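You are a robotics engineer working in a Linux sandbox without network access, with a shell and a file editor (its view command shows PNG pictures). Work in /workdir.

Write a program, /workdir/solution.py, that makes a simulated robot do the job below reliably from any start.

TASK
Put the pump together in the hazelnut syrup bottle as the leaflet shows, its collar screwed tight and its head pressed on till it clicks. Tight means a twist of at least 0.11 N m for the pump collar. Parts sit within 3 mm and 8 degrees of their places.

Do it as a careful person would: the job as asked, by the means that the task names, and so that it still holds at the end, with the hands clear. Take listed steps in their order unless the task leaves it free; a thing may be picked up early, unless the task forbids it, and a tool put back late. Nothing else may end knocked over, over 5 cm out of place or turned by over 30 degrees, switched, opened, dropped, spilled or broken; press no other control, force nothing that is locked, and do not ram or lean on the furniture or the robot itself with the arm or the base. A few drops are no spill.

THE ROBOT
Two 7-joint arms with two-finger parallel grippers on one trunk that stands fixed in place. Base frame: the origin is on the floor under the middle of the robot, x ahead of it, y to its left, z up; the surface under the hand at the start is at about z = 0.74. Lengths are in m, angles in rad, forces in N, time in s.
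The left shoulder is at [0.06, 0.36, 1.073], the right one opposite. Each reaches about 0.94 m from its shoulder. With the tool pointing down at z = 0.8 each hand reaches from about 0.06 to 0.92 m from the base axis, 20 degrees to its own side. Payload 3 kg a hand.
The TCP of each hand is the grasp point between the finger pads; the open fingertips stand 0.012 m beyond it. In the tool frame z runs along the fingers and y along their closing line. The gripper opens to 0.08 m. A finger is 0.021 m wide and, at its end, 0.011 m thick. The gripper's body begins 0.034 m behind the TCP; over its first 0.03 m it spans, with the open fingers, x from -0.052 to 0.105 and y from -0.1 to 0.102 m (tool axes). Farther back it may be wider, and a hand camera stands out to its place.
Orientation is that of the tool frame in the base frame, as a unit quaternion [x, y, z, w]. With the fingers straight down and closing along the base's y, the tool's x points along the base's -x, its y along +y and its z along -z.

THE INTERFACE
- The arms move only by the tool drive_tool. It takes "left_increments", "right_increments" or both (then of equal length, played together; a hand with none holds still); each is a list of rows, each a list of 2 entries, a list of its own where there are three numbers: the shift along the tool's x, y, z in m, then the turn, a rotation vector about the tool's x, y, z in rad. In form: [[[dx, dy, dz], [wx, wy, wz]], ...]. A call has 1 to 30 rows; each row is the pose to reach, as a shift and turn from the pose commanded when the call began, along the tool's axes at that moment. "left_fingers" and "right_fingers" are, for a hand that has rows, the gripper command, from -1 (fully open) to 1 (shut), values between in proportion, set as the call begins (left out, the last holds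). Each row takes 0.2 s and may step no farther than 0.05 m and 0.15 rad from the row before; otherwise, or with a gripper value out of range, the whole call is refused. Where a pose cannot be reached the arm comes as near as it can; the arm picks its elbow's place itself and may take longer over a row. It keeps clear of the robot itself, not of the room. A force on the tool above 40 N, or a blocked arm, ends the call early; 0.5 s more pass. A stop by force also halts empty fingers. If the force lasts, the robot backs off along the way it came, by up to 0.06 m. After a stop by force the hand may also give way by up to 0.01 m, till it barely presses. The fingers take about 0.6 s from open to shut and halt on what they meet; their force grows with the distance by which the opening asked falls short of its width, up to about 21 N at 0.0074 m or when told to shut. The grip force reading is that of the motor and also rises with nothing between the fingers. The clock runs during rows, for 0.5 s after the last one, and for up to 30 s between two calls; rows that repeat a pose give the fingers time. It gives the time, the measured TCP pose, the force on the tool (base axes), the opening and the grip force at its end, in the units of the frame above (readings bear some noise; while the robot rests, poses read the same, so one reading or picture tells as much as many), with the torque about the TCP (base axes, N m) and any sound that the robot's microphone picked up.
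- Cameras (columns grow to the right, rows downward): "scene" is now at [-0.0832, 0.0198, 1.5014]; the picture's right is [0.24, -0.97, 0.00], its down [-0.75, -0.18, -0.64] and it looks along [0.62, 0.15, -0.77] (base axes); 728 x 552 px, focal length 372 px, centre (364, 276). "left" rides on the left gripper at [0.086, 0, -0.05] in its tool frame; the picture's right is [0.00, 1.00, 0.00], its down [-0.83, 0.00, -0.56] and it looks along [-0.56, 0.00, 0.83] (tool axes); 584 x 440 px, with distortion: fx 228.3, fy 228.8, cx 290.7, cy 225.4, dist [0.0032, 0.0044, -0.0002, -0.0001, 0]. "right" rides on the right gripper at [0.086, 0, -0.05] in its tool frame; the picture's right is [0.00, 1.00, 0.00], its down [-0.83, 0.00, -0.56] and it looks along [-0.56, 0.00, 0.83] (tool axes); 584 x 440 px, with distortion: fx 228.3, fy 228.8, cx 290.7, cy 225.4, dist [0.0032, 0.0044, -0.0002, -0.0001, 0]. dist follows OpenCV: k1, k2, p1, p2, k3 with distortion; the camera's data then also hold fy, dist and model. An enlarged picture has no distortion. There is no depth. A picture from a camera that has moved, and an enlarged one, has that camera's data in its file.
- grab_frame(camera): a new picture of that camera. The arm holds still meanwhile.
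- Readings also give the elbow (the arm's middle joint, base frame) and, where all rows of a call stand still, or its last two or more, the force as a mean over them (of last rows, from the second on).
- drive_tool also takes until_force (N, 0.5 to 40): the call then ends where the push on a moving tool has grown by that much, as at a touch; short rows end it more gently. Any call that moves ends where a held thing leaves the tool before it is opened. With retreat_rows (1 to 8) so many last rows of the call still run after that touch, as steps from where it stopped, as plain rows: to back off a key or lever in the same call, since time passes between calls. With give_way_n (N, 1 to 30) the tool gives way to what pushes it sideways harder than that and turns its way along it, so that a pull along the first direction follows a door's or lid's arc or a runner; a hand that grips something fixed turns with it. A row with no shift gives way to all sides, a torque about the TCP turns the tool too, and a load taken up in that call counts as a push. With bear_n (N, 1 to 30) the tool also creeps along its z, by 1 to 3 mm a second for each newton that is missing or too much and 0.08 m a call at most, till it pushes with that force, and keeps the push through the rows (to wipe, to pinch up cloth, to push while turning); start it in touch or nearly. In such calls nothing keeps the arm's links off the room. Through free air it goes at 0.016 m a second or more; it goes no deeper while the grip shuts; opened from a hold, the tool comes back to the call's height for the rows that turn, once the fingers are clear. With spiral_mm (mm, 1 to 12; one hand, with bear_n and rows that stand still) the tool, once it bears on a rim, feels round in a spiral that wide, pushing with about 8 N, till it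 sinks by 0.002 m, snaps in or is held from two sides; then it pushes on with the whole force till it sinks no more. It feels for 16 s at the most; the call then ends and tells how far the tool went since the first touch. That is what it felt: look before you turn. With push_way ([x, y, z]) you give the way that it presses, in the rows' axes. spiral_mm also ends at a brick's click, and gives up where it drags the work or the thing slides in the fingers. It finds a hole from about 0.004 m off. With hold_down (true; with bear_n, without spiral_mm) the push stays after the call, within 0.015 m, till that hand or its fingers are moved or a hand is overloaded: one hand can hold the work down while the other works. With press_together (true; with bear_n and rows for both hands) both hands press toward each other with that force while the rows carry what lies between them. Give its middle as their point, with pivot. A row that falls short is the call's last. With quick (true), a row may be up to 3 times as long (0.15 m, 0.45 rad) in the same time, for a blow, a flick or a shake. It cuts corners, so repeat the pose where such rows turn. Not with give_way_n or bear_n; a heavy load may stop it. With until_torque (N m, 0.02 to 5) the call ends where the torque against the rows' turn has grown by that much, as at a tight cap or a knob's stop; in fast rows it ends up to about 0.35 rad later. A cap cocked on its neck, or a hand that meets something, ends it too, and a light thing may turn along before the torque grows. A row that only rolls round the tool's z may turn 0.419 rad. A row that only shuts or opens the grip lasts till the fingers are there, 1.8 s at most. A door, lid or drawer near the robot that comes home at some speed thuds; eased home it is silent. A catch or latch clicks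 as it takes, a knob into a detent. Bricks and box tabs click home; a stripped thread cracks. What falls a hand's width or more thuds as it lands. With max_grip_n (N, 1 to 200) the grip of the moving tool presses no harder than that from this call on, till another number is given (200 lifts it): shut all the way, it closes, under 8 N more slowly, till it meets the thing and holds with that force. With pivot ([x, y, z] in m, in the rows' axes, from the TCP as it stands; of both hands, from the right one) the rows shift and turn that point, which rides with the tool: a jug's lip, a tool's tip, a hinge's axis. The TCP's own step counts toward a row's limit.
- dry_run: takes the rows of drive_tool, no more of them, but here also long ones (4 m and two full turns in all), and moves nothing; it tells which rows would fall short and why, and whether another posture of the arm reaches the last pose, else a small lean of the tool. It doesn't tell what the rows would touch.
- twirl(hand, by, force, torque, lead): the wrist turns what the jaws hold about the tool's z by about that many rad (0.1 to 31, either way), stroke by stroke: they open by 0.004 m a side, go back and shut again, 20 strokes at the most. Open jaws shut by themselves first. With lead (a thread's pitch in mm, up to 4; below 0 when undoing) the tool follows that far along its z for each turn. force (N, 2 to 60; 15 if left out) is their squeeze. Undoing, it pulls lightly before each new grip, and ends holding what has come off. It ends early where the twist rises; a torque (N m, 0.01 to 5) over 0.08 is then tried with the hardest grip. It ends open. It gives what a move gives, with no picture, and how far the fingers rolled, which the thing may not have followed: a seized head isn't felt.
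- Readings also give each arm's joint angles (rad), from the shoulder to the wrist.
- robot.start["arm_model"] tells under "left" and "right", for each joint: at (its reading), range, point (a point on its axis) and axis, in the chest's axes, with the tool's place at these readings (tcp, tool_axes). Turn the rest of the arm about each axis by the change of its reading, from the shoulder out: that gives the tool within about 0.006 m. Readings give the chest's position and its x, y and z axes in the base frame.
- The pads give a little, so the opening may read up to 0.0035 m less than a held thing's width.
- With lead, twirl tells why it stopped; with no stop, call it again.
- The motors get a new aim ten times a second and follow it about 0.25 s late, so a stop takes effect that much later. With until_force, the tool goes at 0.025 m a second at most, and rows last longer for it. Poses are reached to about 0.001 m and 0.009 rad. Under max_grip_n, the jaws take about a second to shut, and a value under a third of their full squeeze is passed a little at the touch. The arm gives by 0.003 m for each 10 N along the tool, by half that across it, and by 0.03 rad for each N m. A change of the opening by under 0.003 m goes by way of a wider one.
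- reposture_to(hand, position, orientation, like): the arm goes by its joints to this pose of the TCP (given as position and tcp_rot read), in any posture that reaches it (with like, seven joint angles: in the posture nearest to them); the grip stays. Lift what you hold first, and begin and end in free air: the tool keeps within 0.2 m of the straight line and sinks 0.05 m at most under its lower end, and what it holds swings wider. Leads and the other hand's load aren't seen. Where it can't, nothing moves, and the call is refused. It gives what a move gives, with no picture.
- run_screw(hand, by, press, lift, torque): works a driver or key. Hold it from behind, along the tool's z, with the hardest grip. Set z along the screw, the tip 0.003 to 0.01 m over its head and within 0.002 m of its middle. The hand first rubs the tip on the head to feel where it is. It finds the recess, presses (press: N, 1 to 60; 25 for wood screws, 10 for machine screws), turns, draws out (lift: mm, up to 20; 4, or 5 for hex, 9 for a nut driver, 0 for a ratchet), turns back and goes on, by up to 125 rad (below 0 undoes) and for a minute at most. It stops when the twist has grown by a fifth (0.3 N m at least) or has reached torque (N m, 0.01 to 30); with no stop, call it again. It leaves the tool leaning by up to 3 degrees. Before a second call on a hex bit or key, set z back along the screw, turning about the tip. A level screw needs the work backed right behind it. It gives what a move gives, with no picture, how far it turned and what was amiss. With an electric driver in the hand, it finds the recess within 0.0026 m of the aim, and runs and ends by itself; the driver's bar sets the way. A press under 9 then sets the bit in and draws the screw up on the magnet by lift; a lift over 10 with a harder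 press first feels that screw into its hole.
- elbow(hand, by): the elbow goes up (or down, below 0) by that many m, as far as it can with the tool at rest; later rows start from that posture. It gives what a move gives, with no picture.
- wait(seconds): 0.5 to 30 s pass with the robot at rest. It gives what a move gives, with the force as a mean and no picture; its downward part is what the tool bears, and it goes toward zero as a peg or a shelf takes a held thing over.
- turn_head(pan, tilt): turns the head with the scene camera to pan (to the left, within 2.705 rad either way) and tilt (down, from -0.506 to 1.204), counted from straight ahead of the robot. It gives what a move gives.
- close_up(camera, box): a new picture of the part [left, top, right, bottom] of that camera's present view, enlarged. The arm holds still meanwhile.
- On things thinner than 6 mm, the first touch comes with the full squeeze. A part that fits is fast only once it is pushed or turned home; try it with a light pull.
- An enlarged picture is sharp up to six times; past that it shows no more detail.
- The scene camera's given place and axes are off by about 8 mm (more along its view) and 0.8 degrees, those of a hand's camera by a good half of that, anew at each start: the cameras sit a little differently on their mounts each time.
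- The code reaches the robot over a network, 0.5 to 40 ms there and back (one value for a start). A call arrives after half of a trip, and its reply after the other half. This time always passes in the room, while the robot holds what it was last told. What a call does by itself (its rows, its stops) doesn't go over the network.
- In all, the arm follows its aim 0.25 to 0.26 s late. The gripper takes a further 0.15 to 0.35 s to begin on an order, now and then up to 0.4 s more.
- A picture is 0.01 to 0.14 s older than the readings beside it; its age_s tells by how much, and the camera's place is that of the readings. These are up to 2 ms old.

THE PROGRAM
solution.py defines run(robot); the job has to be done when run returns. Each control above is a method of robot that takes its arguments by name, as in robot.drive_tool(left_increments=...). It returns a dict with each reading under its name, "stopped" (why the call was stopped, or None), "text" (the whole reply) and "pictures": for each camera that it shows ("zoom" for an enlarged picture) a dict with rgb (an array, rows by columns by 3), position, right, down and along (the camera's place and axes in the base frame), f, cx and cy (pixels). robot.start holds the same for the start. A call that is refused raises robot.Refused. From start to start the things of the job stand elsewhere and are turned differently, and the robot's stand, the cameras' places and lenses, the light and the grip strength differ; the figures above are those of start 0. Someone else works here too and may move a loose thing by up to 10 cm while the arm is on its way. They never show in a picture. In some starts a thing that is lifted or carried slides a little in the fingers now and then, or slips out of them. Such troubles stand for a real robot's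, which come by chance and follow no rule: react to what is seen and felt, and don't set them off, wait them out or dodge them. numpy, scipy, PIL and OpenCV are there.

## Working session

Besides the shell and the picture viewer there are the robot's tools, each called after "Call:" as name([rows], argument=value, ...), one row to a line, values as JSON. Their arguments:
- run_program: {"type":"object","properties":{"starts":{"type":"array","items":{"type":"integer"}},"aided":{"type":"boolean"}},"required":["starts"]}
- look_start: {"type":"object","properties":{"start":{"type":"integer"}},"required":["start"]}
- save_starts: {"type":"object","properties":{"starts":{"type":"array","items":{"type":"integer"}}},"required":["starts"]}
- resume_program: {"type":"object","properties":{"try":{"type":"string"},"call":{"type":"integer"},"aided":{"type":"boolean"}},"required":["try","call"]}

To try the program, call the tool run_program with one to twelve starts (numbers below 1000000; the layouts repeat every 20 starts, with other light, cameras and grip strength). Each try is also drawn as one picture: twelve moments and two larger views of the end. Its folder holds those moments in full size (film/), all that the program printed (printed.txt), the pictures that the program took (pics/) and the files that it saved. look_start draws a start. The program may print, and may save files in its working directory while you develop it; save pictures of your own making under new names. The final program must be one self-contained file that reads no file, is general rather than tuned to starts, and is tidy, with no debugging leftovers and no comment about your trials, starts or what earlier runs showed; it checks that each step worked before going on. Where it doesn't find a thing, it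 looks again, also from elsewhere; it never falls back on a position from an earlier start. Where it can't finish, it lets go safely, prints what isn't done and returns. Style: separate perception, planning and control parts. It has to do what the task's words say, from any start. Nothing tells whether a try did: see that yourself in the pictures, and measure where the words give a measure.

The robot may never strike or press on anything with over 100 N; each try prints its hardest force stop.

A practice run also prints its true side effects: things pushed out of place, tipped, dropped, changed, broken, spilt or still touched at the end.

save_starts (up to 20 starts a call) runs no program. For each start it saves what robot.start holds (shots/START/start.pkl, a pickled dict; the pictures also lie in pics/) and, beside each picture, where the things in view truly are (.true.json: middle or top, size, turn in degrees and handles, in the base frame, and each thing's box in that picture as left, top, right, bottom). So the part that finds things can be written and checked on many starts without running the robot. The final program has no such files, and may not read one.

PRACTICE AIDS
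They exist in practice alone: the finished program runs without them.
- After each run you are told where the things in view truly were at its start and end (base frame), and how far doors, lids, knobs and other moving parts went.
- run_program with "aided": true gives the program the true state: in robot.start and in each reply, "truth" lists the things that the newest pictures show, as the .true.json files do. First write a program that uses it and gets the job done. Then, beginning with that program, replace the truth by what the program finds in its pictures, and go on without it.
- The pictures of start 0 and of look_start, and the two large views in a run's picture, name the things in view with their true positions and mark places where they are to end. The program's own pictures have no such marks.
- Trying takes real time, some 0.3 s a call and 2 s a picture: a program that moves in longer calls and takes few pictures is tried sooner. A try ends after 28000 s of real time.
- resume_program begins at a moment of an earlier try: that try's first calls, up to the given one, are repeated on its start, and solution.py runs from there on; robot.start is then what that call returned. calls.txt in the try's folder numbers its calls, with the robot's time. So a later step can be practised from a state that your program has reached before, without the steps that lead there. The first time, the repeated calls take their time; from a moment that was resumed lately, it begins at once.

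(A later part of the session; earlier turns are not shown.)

Call:
run_program(starts=[43,44,46,48,50,51], aided=true)

```text
start 43: the program ran to its end; ended at 414 s after 329 calls; force stops 0; side effects: none; picture: runs/022_start43/film.png
truly, at the start (base frame, m): hazelnut syrup bottle middle [0.504, -0.141, 0.812], turned 47.0 degrees; pump barrel middle [0.449, 0.127, 0.825], turned -101.0 degrees; pump spring middle [0.339, -0.033, 0.758], turned 17.0 degrees; pump plunger middle [0.333, -0.139, 0.767], turned 126.0 degrees; pump collar middle [0.531, 0.092, 0.756], turned -128.0 degrees; pump head middle [0.558, -0.013, 0.753], turned 125.0 degrees; pump leaflet middle [0.726, -0.165, 0.873], turned -88.0 degrees; drying stand middle [0.435, 0.051, 0.773], turned -101.0 degrees; scrap tray middle [0.51, 0.46, 0.754], turned -90.0 degrees
truly, at the end (base frame, m): hazelnut syrup bottle middle [0.5, -0.144, 0.812], turned 46.0 degrees; pump barrel middle [0.5, -0.143, 0.824], turned -104.0 degrees; pump spring middle [0.501, -0.144, 0.861], turned 18.0 degrees; pump plunger middle [0.501, -0.144, 0.906], turned 130.0 degrees; pump collar middle [0.5, -0.144, 0.887], turned -129.0 degrees; pump head middle [0.515, -0.157, 0.934], turned 46.0 degrees; bean funnel middle [0.43, 0.63, 0.873], turned -90.0 degrees; worn burr middle [0.36, 0.46, 0.752], turned -70.0 degrees; blue espresso cup middle [0.34, -0.69, 0.771], turned -85.0 degrees; green espresso cup middle [0.455, -0.685, 0.771], turned -110.0 degrees; scrap tray middle [0.51, 0.46, 0.754], turned -90.0 degrees
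[0.5, -0.144, 0.906]
   press 0.005 0.006422831474105051 [-0.2  1.2  5. ] False
   press 0.0035 0.00552089566972036 [-1.5  0.7  8.5] False
      [318] ['heard: snap']
   press 0.002 0.000820651742139078 [-0.4 -0.2  7.2] True
  [321 t=403 real=710] confirm_seat ['head']
    [325] track bottle su 0.74 vi 0.54 moved [-0.11 -0.34 -0.07] err [-0.3 -0.4  0.7] tilt 0.1/0 true [0.5, -0.144, 0.812] yaw 46.0 collar [[0.5, -0.144, 0.887], -129.0]
    [326] track head su 0.89 vi 1.00 moved [-0.32  0.99  0.86] err [-0.4 -0.3 -0.5] tilt 1.1/1 true [0.515, -0.157, 0.934] dyaw -0.3
Done: press on the head
  [326 t=406 real=716] finish []
The pump is put together.








































END

start 44: the program ran to its end; ended at 421 s after 338 calls; force stops 0; side effects: none; picture: runs/022_start44/film.png
truly, at the start (base frame, m): hazelnut syrup bottle middle [0.455, -0.155, 0.812], turned 175.0 degrees; pump barrel middle [0.53, 0.108, 0.825], turned -90.0 degrees; pump spring middle [0.483, 0.008, 0.758], turned -4.0 degrees; pump plunger middle [0.325, 0.026, 0.767], turned 144.0 degrees; pump collar middle [0.334, -0.096, 0.756], turned 15.0 degrees; pump head middle [0.621, 0.049, 0.753], turned 111.0 degrees; drying stand middle [0.53, 0.03, 0.773], turned -90.0 degrees; green espresso cup middle [0.505, -0.685, 0.771], turned -110.0 degrees
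truly, at the end (base frame, m): hazelnut syrup bottle middle [0.452, -0.158, 0.812], turned 178.0 degrees; pump barrel middle [0.452, -0.159, 0.824], turned -86.0 degrees; pump spring middle [0.453, -0.159, 0.861], turned 9.0 degrees; pump plunger middle [0.452, -0.158, 0.906], turned 144.0 degrees; pump collar middle [0.452, -0.158, 0.887], turned 18.0 degrees; pump head middle [0.453, -0.139, 0.934], turned 179.0 degrees; bean funnel middle [0.48, 0.63, 0.873], turned -90.0 degrees; worn burr middle [0.41, 0.46, 0.752], turned -70.0 degrees; blue espresso cup middle [0.39, -0.69, 0.771], turned -85.0 degrees; green espresso cup middle [0.505, -0.685, 0.771], turned -110.0 degrees
53, -0.159, 0.906]
   press 0.005 0.006634598594129293 [-0.4 -1.   5.5] False
   press 0.0035 0.004932834593342039 [-0.9 -1.7  9.1] False
      [327] ['heard: snap']
   press 0.002 0.0010311602029466904 [-0.3  0.   7.1] True
  [330 t=412 real=718] confirm_seat ['head']
    [334] track bottle su 0.89 vi 0.54 moved [-0.37 -0.17 -0.07] err [-0.2 -0.5  0.7] tilt 0.1/0 true [0.452, -0.158, 0.812] yaw 178.0 collar [[0.452, -0.158, 0.887], 18.0]
    [335] track head su 0.93 vi 1.00 moved [-0.57 -0.32  1.28] err [0.2 0.1 0.1] tilt 0.4/0 true [0.453, -0.139, 0.934] dyaw -0.4
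Done: press on the head
  [335 t=414 real=725] finish []
The pump is put together.








































END

start 46: the program ran to its end; ended at 435 s after 348 calls; force stops 0; side effects: none; picture: runs/022_start46/film.png
truly, at the start (base frame, m): hazelnut syrup bottle middle [0.391, -0.079, 0.812], turned 172.0 degrees; pump barrel middle [0.585, 0.034, 0.825], turned -101.0 degrees; pump spring middle [0.311, 0.162, 0.758], turned 168.0 degrees; pump plunger middle [0.476, -0.15, 0.767], turned -31.0 degrees; pump collar middle [0.452, 0.203, 0.756], turned -46.0 degrees; pump head middle [0.299, 0.079, 0.753], turned 178.0 degrees; drying stand middle [0.57, -0.042, 0.773], turned -101.0 degrees; pump leaflet middle [0.782, -0.027, 0.873], turned -92.0 degrees; scrap tray middle [0.51, 0.51, 0.754], turned -90.0 degrees
truly, at the end (base frame, m): hazelnut syrup bottle middle [0.391, -0.077, 0.812], turned 177.0 degrees; pump barrel middle [0.391, -0.077, 0.824], turned -95.0 degrees; pump plunger middle [0.391, -0.077, 0.906], turned -27.0 degrees; pump collar middle [0.391, -0.077, 0.888], turned -37.0 degrees; pump head middle [0.392, -0.058, 0.934], turned 175.0 degrees; bean funnel middle [0.43, 0.68, 0.873], turned -90.0 degrees; blue espresso cup middle [0.34, -0.64, 0.771], turned -85.0 degrees; worn burr middle [0.36, 0.51, 0.752], turned -70.0 degrees; green espresso cup middle [0.455, -0.635, 0.771], turned -110.0 degrees; scrap tray middle [0.51, 0.51, 0.754], turned -90.0 degrees; red espresso cup middle [0.33, -0.75, 0.771], turned -78.0 degrees; yellow espresso cup middle [0.445, -0.745, 0.771], turned -65.0 degrees
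0.391, -0.077, 0.906]
   press 0.005 0.006359959209969679 [0.6 0.5 5.9] False
   press 0.0035 0.0050609934136165435 [-0.8 -0.5  8.8] False
      [337] ['heard: snap']
   press 0.002 0.001660993413616585 [ 0.2 -0.3  8.2] True
  [340 t=424 real=751] confirm_seat ['head']
    [344] track bottle su 0.70 vi 0.54 moved [-0.28 -0.21 -0.03] err [0.1 0.2 0.7] tilt 0.0/0 true [0.391, -0.077, 0.812] yaw 177.0 collar [[0.391, -0.077, 0.888], -37.0]
    [345] track head su 0.84 vi 1.00 moved [-0.07 -0.24  1.05] err [ 1.4  0.1 -0.3] tilt 0.5/2 true [0.392, -0.058, 0.934] dyaw 1.0
Done: press on the head
  [345 t=428 real=757] finish []
The pump is put together.








































END

start 48: the program ran to its end; ended at 466 s after 418 calls; force stops 0; side effects: none; picture: runs/022_start48/film.png
truly, at the start (base frame, m): hazelnut syrup bottle middle [0.531, -0.112, 0.812], turned -32.0 degrees; pump barrel middle [0.588, 0.153, 0.825], turned -98.0 degrees; pump spring middle [0.624, 0.231, 0.758], turned -178.0 degrees; pump plunger middle [0.41, 0.067, 0.767], turned 11.0 degrees; pump collar middle [0.397, 0.248, 0.756], turned -177.0 degrees; pump head middle [0.422, 0.142, 0.753], turned -40.0 degrees; scrap tray middle [0.61, 0.51, 0.754], turned -90.0 degrees; worn burr middle [0.46, 0.51, 0.752], turned -70.0 degrees; bean funnel middle [0.53, 0.68, 0.873], turned -90.0 degrees; pump leaflet middle [0.826, -0.076, 0.873], turned -86.0 degrees; drying stand middle [0.577, 0.075, 0.773], turned -98.0 degrees
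truly, at the end (base frame, m): hazelnut syrup bottle middle [0.531, -0.112, 0.812], turned -32.0 degrees; pump barrel middle [0.531, -0.113, 0.824], turned -91.0 degrees; pump plunger middle [0.532, -0.113, 0.906], turned 8.0 degrees; pump collar middle [0.531, -0.112, 0.896], turned 170.0 degrees; pump head middle [0.422, 0.142, 0.753], turned -40.0 degrees; bean funnel middle [0.53, 0.68, 0.873], turned -90.0 degrees; blue espresso cup middle [0.44, -0.64, 0.771], turned -85.0 degrees; worn burr middle [0.46, 0.51, 0.752], turned -70.0 degrees; green espresso cup middle [0.555, -0.635, 0.771], turned -110.0 degrees; red espresso cup middle [0.43, -0.75, 0.771], turned -78.0 degrees
llar 
    [412] track head su 0.66 vi 1.00 moved [-1.52 -0.39 -0.09] err [-0.7  0.2 -0.5] tilt 0.3/0 true [0.422, 0.142, 0.753] dyaw -0.3
    [413] track collar su 0.00 vi 0.00 moved [-0.69  2.11  0.  ] err [ 134.7   18.1 -137.6] tilt 90.2/0 true [0.531, -0.112, 0.896]
    [414] track collar su 0.71 vi 0.52 moved [ 1.34 -0.59  0.05] err [ 139.3   15.5 -137.6] tilt 90.3/0 true [0.531, -0.112, 0.896]
  <state 414>
  [414 t=455 real=867] choose_grasp ['collar']
Could not put on the collar yet: no hand can grip the collar where it is
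  [414 t=455 real=867] finish []
Not done: put on the collar, screw the collar tight, find the label, press on the head








































END

start 50: the program ran to its end; ended at 469 s after 366 calls; force stops 0; side effects: none; picture: runs/022_start50/film.png
truly, at the start (base frame, m): hazelnut syrup bottle middle [0.304, -0.064, 0.812], turned 19.0 degrees; pump barrel middle [0.505, 0.162, 0.825], turned -68.0 degrees; pump spring middle [0.288, 0.03, 0.758], turned 81.0 degrees; pump plunger middle [0.271, 0.133, 0.767], turned 67.0 degrees; pump collar middle [0.45, -0.139, 0.756], turned 122.0 degrees; pump head middle [0.372, 0.046, 0.753], turned 123.0 degrees; drying stand middle [0.534, 0.089, 0.773], turned -68.0 degrees; pump leaflet middle [0.779, -0.052, 0.873], turned -94.0 degrees; green espresso cup middle [0.455, -0.585, 0.771], turned -110.0 degrees
truly, at the end (base frame, m): hazelnut syrup bottle middle [0.302, -0.067, 0.812], turned 24.0 degrees; pump barrel middle [0.302, -0.067, 0.824], turned -63.0 degrees; pump plunger middle [0.302, -0.068, 0.906], turned 168.0 degrees; pump collar middle [0.302, -0.067, 0.888], turned -168.0 degrees; pump head middle [0.309, -0.087, 0.933], turned 23.0 degrees; bean funnel middle [0.43, 0.73, 0.873], turned -90.0 degrees; blue espresso cup middle [0.34, -0.59, 0.771], turned -85.0 degrees; worn burr middle [0.36, 0.56, 0.752], turned -70.0 degrees; green espresso cup middle [0.455, -0.585, 0.771], turned -110.0 degrees; red espresso cup middle [0.33, -0.7, 0.771], turned -78.0 degrees; yellow espresso cup middle [0.445, -0.695, 0.771], turned -65.0 degrees; scrap tray middle [0.51, 0.56, 0.754], turned -90.0 degrees; milk portion middle [0.55, -0.635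, 0.753], turned -60.0 degrees
2, -0.067, 0.906]
   press 0.005 0.0066976282971882295 [1.2 0.  5.7] False
   press 0.0035 0.005196683798598278 [-0.4 -0.7  8.9] False
      [355] ['heard: snap']
   press 0.002 0.0010987093219871902 [-0.1 -0.1  8.4] True
  [358 t=459 real=819] confirm_seat ['head']
    [362] track bottle su 0.90 vi 0.54 moved [-0.05  0.27 -0.05] err [-2.  -0.2  0.7] tilt 0.1/0 true [0.302, -0.067, 0.812] yaw 24.0 collar [[0.302, -0.067, 0.888], -168.0]
    [363] track head su 0.86 vi 1.00 moved [-1.13 -1.84  1.1 ] err [-0.5 -0.3 -0.3] tilt 4.0/4 true [0.309, -0.087, 0.933] dyaw 0.4
Done: press on the head
  [363 t=462 real=825] finish []
The pump is put together.








































END

start 51: the program ran to its end; ended at 441 s after 350 calls; force stops 0; side effects: none; picture: runs/022_start51/film.png
truly, at the start (base frame, m): hazelnut syrup bottle middle [0.409, -0.203, 0.812], turned 158.0 degrees; pump barrel middle [0.448, 0.037, 0.825], turned -76.0 degrees; pump spring middle [0.506, -0.15, 0.758], turned 138.0 degrees; pump plunger middle [0.56, -0.102, 0.767], turned -15.0 degrees; pump collar middle [0.489, 0.112, 0.756], turned -120.0 degrees; pump head middle [0.353, -0.047, 0.753], turned -50.0 degrees; pump leaflet middle [0.754, -0.017, 0.873], turned -80.0 degrees; drying stand middle [0.467, -0.039, 0.773], turned -76.0 degrees; scrap tray middle [0.51, 0.41, 0.754], turned -90.0 degrees
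truly, at the end (base frame, m): hazelnut syrup bottle middle [0.407, -0.205, 0.812], turned 157.0 degrees; pump barrel middle [0.407, -0.205, 0.824], turned -87.0 degrees; pump spring middle [0.406, -0.204, 0.861], turned 134.0 degrees; pump plunger middle [0.407, -0.204, 0.906], turned -11.0 degrees; pump collar middle [0.407, -0.205, 0.887], turned -116.0 degrees; pump head middle [0.414, -0.187, 0.935], turned 158.0 degrees; bean funnel middle [0.43, 0.58, 0.873], turned -90.0 degrees; worn burr middle [0.36, 0.41, 0.752], turned -70.0 degrees; blue espresso cup middle [0.34, -0.74, 0.771], turned -85.0 degrees; green espresso cup middle [0.455, -0.735, 0.771], turned -110.0 degrees
-0.204, 0.906]
   press 0.005 0.0066118179731331495 [-0.4  0.4  3.4] False
   press 0.0035 0.0052109547169509884 [-0.4  0.2  8.9] False
      [338] ['heard: snap']
   press 0.002 0.0017102103513018108 [-0.2  0.4  8.8] True
  [341 t=428 real=772] confirm_seat ['head']
    [345] track bottle su 0.88 vi 0.54 moved [ 0.36 -0.2  -0.01] err [-1.   0.1  0.7] tilt 0.1/0 true [0.407, -0.205, 0.812] yaw 157.0 collar [[0.407, -0.205, 0.887], -116.0]
    [346] track head su 0.91 vi 1.00 moved [0.59 0.24 1.8 ] err [-0.4 -0.   0.2] tilt 2.9/1 true [0.414, -0.187, 0.935] dyaw -0.5
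Done: press on the head
  [346 t=430 real=777] finish []
The pump is put together.








































END
```

```bash
cd /workdir && for s in 43 46 50; do echo == $s; sed -n '/screw_down/,/Done: find the label/p' runs/022_start$s/printed.txt | cut -c1-170 | grep -v stopped | sed 's/track bottle.*true/B/' ; done
```

```text
== 43
  [200 t=219 real=384] screw_down []
    [202] B [0.503, -0.142, 0.812] yaw 47.0 collar [[0.503, -0.142, 0.896], -128
    [203] track collar su 0.92 vi 0.89 moved [ 0.57 -0.03  9.24] err [ 0.5 -0.   0.9] tilt 0.3/0 true [0.503, -0.142, 0.896]
    [206] B [0.503, -0.142, 0.812] yaw 47.0 collar [[0.503, -0.142, 0.896], -128
   turn 5.08094 0.3 4.800339710844689 6.800000000000028 [ 0.   1.1 15.8] [-0.09  0.01 -0.05] [ 0.01  0.   -1.  ]
   turn 0.32094000000000006 0.3 0.2970221691444943 6.599999999999939 [-0.5  0.4 17.6] [-0.05 -0.05 -0.05] [ 0.01  0.   -1.  ]
   stroke False 7.199999999999873
    [222] B [0.502, -0.142, 0.812] yaw 47.0 collar [[0.502, -0.142, 0.894], -60.
   turn 5.08994 0.3 4.802203842476688 4.1999999999999815 [ 1.6  1.2 17.1] [-0.06  0.01  0.03] [ 0.01  0.   -1.  ]
   turn 0.32694000000000006 0.3 0.2998920418600133 4.0000000000000036 [ 1.   0.  17.6] [-0.08  0.06  0.04] [ 0.  0. -1.]
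   stroke False 4.3999999999999595
    [238] B [0.501, -0.143, 0.812] yaw 47.0 collar [[0.501, -0.143, 0.892], 8.0]
   turn 5.08094 0.3 4.795089440121932 1.9000000000000128 [ 0.2  0.  15.8] [-0.12  0.01 -0.02] [ 0.  0. -1.]
   turn 0.32993999999999996 0.3 0.30252676743825924 1.6999999999999238 [ 0.4  1.5 17.9] [0.05 0.   0.02] [-0.  0. -1.]
   stroke False 0.9999999999998899
    [254] B [0.5, -0.144, 0.812] yaw 47.0 collar [[0.5, -0.144, 0.889], 76.0]
   turn 1.884955592153901 0.3 1.800441654171463 -0.09999999999998899 [-0.3 -0.1 17. ] [ 0.03 -0.01  0.04] [ 0. -0. -1.]
   turn 3.28994 0.1 1.456353107344023 -1.0999999999999899 [-1.1  0.2  0. ] [0.02 0.04 0.01] [ 0. -0. -1.]
   tighten 14.660685855065552 False [-0.1  0.1  0.6] [ 0.   -0.02  0.  ]
   tighten 2.1880043991938822 False [-0.1 -0.8  1.8] [0.04 0.02 0.04]
   stroke True -0.500000000000056
    [273] B [0.5, -0.144, 0.812] yaw 46.0 collar [[0.5, -0.144, 0.887], -129.0]
    [274] track collar su 0.89 vi 0.89 moved [ 0.73  0.14 -0.02] err [0.1 0.3 0.6] tilt 0.5/0 true [0.5, -0.144, 0.887]
Done: screw the collar tight
  <state 274>
  [274 t=342 real=614] find_label []
    [279] B [0.5, -0.144, 0.812] yaw 46.0 collar [[0.5, -0.144, 0.887], -129.0]
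   label None
    [281] B [0.5, -0.144, 0.812] yaw 46.0 collar [[0.5, -0.144, 0.887], -129.0]
   label -44.49999999999998
    [283] B [0.5, -0.144, 0.812] yaw 46.0 collar [[0.5, -0.144, 0.887], -129.0]
   label None
    [285] B [0.5, -0.144, 0.812] yaw 46.0 collar [[0.5, -0.144, 0.887], -129.0]
   label -44.49999999999998
Done: find the label
== 46
  [214 t=238 real=422] screw_down []
    [216] B [0.391, -0.078, 0.812] yaw 172.0 collar [[0.391, -0.078, 0.896], -46
    [217] track collar su 0.88 vi 0.90 moved [0.36 0.1  9.4 ] err [-0.   0.1  1.1] tilt 0.4/0 true [0.391, -0.078, 0.896]
    [219] B [0.391, -0.078, 0.812] yaw 172.0 collar [[0.391, -0.078, 0.896], -46
   turn 5.176740000000001 0.3 5.101450872633001 5.699999999999927 [ 0.  -2.3 15.7] [-0.07  0.01  0.  ] [ 0.01  0.   -1.  ]
   turn 0.4347400000000004 0.3 0.30123347539715795 5.39999999999996 [-0.6 -2.2 18.7] [-0.08  0.05  0.04] [ 0.01  0.   -1.  ]
   stroke False 5.099999999999882
    [235] B [0.391, -0.078, 0.812] yaw 172.0 collar [[0.391, -0.078, 0.894], 6.0]
   turn 4.73374 0.3 4.495142022624396 2.4999999999999467 [-1.5 -2.5 19.6] [-0.09  0.15  0.04] [ 0.01 -0.01 -1.  ]
   turn 0.5617400000000001 0.3 0.3054409457614842 2.3999999999999577 [-1.4  0.5 16.6] [-0.13  0.1  -0.03] [ 0.   -0.01 -1.  ]
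   stroke False 2.9999999999998916
    [251] B [0.391, -0.078, 0.812] yaw 172.0 collar [[0.391, -0.078, 0.892], 91.
   turn 4.607669225264988 0.3 4.500168360123411 -0.300000000000078 [ 1.4 -1.7 18.3] [-0.1   0.11  0.  ] [ 0. -0. -1.]
   turn 0.5847400000000003 0.1 0.49969744352231427 -0.6000000000000449 [-0.3 -0.4 16.3] [-0.1   0.04  0.03] [ 0. -0. -1.]
   stroke False 0.19999999999986695
    [264] B [0.391, -0.077, 0.812] yaw 171.0 collar [[0.391, -0.077, 0.889], 162
   turn 4.73674 0.1 2.992066872017215 -1.7000000000000348 [ 0.3 -1.3 16.6] [ 0.   -0.02  0.01] [-0. -0. -1.]
   turn 1.90974 0.1 0.3414107525909009 -1.9000000000000128 [0.2 1.2 1.5] [ 0.02 -0.04  0.02] [-0. -0. -1.]
   tighten 7.921998315118445 False [ 1.4 -0.1  1.6] [ 0.04 -0.01  0.04]
   tighten 1.6041277620044765 False [0.7 0.9 1.6] [ 0.05 -0.05 -0.02]
   stroke True -0.500000000000056
    [283] B [0.391, -0.077, 0.812] yaw 177.0 collar [[0.391, -0.077, 0.888], -37.0]
    [284] track collar su 0.91 vi 0.86 moved [-0.72 -0.02  0.14] err [ 0.8  0.8 -0.2] tilt 0.6/0 true [0.391, -0.077, 0.888]
Done: screw the collar tight
  <state 284>
  [284 t=355 real=645] find_label []
    [289] B [0.391, -0.077, 0.812] yaw 177.0 collar [[0.391, -0.077, 0.888], -37.0]
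   label 86.50000000000001
    [291] B [0.391, -0.077, 0.812] yaw 177.0 collar [[0.391, -0.077, 0.888], -37.0]
   label 85.49999999999997
Done: find the label
== 50
  [246 t=282 real=501] screw_down []
    [248] B [0.304, -0.065, 0.812] yaw 19.0 collar [[0.304, -0.065, 0.896], -178
    [249] track collar su 0.88 vi 0.89 moved [-0.31  0.5   9.48] err [ 0.5 -0.5  1.1] tilt 0.4/0 true [0.304, -0.065, 0.896]
    [251] B [0.304, -0.065, 0.812] yaw 19.0 collar [[0.304, -0.065, 0.896], -178
   turn 5.02294 0.3 4.800376290236226 4.6999999999999265 [ 1.1  3.1 18.4] [-0.08 -0.05  0.01] [ 0.    0.01 -1.  ]
   turn 0.3789400000000001 0.3 0.2986991754197448 4.4999999999999485 [ 0.7  1.  16.9] [ 0.   -0.07  0.01] [ 0.  0. -1.]
   stroke False 5.199999999999871
    [265] B [0.304, -0.065, 0.812] yaw 19.0 collar [[0.304, -0.065, 0.894], -115
   turn 4.95494 0.3 4.80088063076882 2.0999999999999908 [ 1.   1.6 16.2] [-0.02  0.05  0.01] [ 0.  0. -1.]
   turn 0.30694000000000005 0.3 0.3026411808125735 1.9000000000000128 [ 0.2 -0.6 19.6] [-0.01 -0.11 -0.02] [ 0.  0. -1.]
   stroke False 2.4999999999999467
    [281] B [0.303, -0.066, 0.812] yaw 20.0 collar [[0.303, -0.066, 0.892], -48.
   turn 4.188790204786395 0.3 3.8922304804217283 0.19999999999997797 [-1.   1.4 16.7] [-0.13 -0.02 -0.05] [-0.  0. -1.]
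   turn 1.17794 0.1 1.1030545401767378 -0.300000000000078 [-1.7 -0.5 19.7] [-0.09 -0.01 -0.02] [ 0.  0. -1.]
   stroke False -0.500000000000056
    [297] B [0.302, -0.066, 0.812] yaw 20.0 collar [[0.302, -0.066, 0.889], 27.0
   turn 4.9759400000000005 0.1 3.001919276875249 -1.8000000000000238 [ 1.6  1.2 17. ] [ 0.06 -0.08 -0.05] [ 0.  0. -1.]
   turn 2.06094 0.1 0.2353749105773273 -1.9000000000000128 [-1.5  0.6  0.9] [-0.04  0.03  0.02] [ 0.  0. -1.]
   tighten 7.811883169300125 False [1.7 0.3 1.8] [0.05 0.01 0.02]
   tighten 0.764654085957152 False [0.3 0.8 1.1] [ 0.   -0.01  0.05]
   stroke True -0.500000000000056
    [316] B [0.302, -0.067, 0.812] yaw 24.0 collar [[0.302, -0.067, 0.888], -168
    [317] track collar su 0.89 vi 0.90 moved [0.64 0.42 0.23] err [-0.1  0.3 -0.1] tilt 0.4/0 true [0.302, -0.067, 0.888]
Done: screw the collar tight
  <state 317>
  [317 t=404 real=741] find_label []
    [322] B [0.302, -0.067, 0.812] yaw 24.0 collar [[0.302, -0.067, 0.888], -168
   label -66.50000000000003
    [324] B [0.302, -0.067, 0.812] yaw 24.0 collar [[0.302, -0.067, 0.888], -168
   label -66.50000000000003
Done: find the label
```

```bash
cd /workdir && sed -n '/Done: put in the plunger/,$p' runs/022_start48/printed.txt | cut -c1-190 | head -50
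```

```text
Done: put in the plunger
  <state 203>
  [203 t=216 real=379] choose_grasp ['collar']
     -> left p [398.07 248.77 772.63] yaw 0 lean 0 open 45
    [208] track collar su 0.77 vi 1.00 moved [-0.91 -0.82 -0.02] err [0.2 0.1 0.4] tilt 0.1/0 true [0.397, 0.248, 0.756]
    [211] track collar su 0.00 vi 0.00 moved [ 2.4 -1.6  0. ] err [ 37.4 -94.6   0.4] tilt 0.1/0 true [0.362, 0.341, 0.756]
Could not put on the collar yet: the fingers did not close on the collar
  <state 221>
  [221 t=241 real=406] recover []
    [230] track drying stand su 0.81 vi 1.00 moved [-1.61  0.88  0.48] err [-1.6  0.1  6.3] tilt 0.0/0 true [0.577, 0.075, 0.773]
    [231] track bottle su 0.61 vi 0.80 moved [-2.    1.01 -0.  ] err [-1.8  0.6  0.7] tilt 0.3/0 true [0.531, -0.112, 0.812] yaw -32.0 collar 
    [232] track head su 0.67 vi 1.00 moved [-1.35 -0.43 -0.09] err [-0.6  0.2 -0.5] tilt 0.3/0 true [0.422, 0.142, 0.753] dyaw -0.4
    [233] track collar su 0.00 vi 0.00 moved [ 2.5 -1.5  0. ] err [ 37.3 -94.5   0.4] tilt 0.1/0 true [0.362, 0.341, 0.756]
    [234] track collar su 0.00 vi 0.00 moved [-2. -4.  0.] err [ 32.8 -97.    0.4] tilt 0.1/0 true [0.362, 0.341, 0.756]
    [236] identify collar near [365. 330.] credit 0.64 err [-0.5  0.   0.6] tilt 0.3/0 true [0.362, 0.341, 0.756]
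  <state 236>
  [236 t=253 real=448] choose_grasp ['collar']
     -> left p [361.53 340.94 775.06] yaw 0 lean -15 open 45
    [242] track collar su 0.74 vi 1.00 moved [ 0.31 -0.39 -0.07] err [-0.2 -0.3  0.5] tilt 0.2/0 true [0.362, 0.341, 0.756]
    [245] track collar su 0.77 vi 1.00 moved [ 0.82 -0.01  0.  ] err [ 0.6 -0.3  0.5] tilt 0.2/0 true [0.362, 0.341, 0.756]
  [256 t=286 real=484] insert ['left']
    [258] hold collar su 0.90 vi 0.80 moved [-1.79  0.01  6.75] pitch -1.4 w 27.1 err [ 0.2 -0.2  1.2] tilt 1.6/2 true [0.53, -0.112, 0.972]
    [259] track bottle su 0.67 vi 0.72 moved [-0.34  0.4  -0.04] err [-0.5  0.   0.7] tilt 0.0/0 true [0.531, -0.112, 0.812] yaw -32.0 collar 
    [260] track plunger su 0.38 vi 0.24 moved [-0.11  0.07  0.  ] err [-1.9  0.4 -0. ] tilt 1.6/0 true [0.532, -0.113, 0.906]
      [261] stopped: stopped in row 1 (left hand): the held thing left the tool; the commanded pose is now the 
Could not put on the collar yet: the left hand was stopped: stopped in row 1 (left hand): the held thing left the tool; the commanded pose is now the measured one
  <state 261>
  [261 t=292 real=500] recover []
    [272] track drying stand su 0.80 vi 1.00 moved [-2.72  1.66  0.95] err [-2.2  0.6  6.3] tilt 0.5/0 true [0.577, 0.075, 0.773]
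    [273] track bottle su 0.61 vi 0.79 moved [-2.72  1.1   0.01] err [-2.1  0.6  0.7] tilt 1.0/0 true [0.531, -0.112, 0.812] yaw -32.0 collar 
    [274] track head su 0.65 vi 1.00 moved [-1.86 -0.41 -0.09] err [-1.1  0.2 -0.5] tilt 0.4/0 true [0.422, 0.142, 0.753] dyaw -0.5
    [276] identify collar near [690. -60.] credit 0.34 err [ 144.8   39.6 -137.6] tilt 89.7/0 true [0.531, -0.112, 0.896]
    [278] identify collar near [320. 275.] credit 0.09 err [-224.5  398.6 -137.6] tilt 90.4/0 true [0.531, -0.112, 0.896]
    [280] identify collar near [ 720. -285.] credit 0.07 err [ 170.3 -171.4 -139.4] tilt 0.5/0 true [0.531, -0.112, 0.896]
    [282] identify collar near [ 320. -265.] credit 0.09 err [-221.1 -137.5 -137.6] tilt 89.7/0 true [0.531, -0.112, 0.896]
  <state 282>
  [282 t=305 real=545] choose_grasp ['collar']
Could not put on the collar yet: no hand can grip the collar where it is
  <state 282>
  [282 t=305 real=545] recover []
    [289] track drying stand su 0.81 vi 1.00 moved [-1.9   0.79  0.31] err [-1.9  0.1  6.4] tilt 0.2/0 true [0.577, 0.075, 0.773]
    [290] track bottle su 0.59 vi 0.78 moved [-2.13  0.76  0.04] err [-1.6  0.2  0.8] tilt 0.9/0 true [0.531, -0.112, 0.812] yaw -32.0 collar 
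    [291] track head su 0.67 vi 1.00 moved [-1.68 -0.49 -0.09] err [-0.9  0.1 -0.5] tilt 0.4/0 true [0.422, 0.142, 0.753] dyaw -0.4
    [292] track collar su 0.12 vi 1.00 moved [8.48 3.68 0.03] err [ 150.2   41.3 -137.6] tilt 89.8/0 true [0.531, -0.112, 0.896]
    [293] track collar su 0.54 vi 0.51 moved [ 2.21 -3.66 -0.26] err [ 147.6   34.5 -137.6] tilt 88.7/0 true [0.531, -0.112, 0.896]
    [295] identify collar near [ 720. -280.] credit 0.06 err [ 160.2 -169.3 -137.6] tilt 90.4/0 true [0.531, -0.112, 0.896]
    [297] identify collar near [320. 100.] credit 0.08 err [-222.6  203.  -137.7] tilt 90.7/0 true [0.531, -0.112, 0.896]
    [299] identify collar near [320.  20.] credit 0.10 err [-221.9  116.4 -137.6] tilt 90.0/0 true [0.531, -0.112, 0.896]
    [301] identify collar near [320. 275.] credit 0.07 err [-219.8  400.8 -137.6] tilt 91.3/0 true [0.531, -0.112, 0.896]
    [303] identify collar near [315. -85.] credit 0.15 err [-224.7   50.6 -137.6] tilt 89.9/0 true [0.531, -0.112, 0.896]
```

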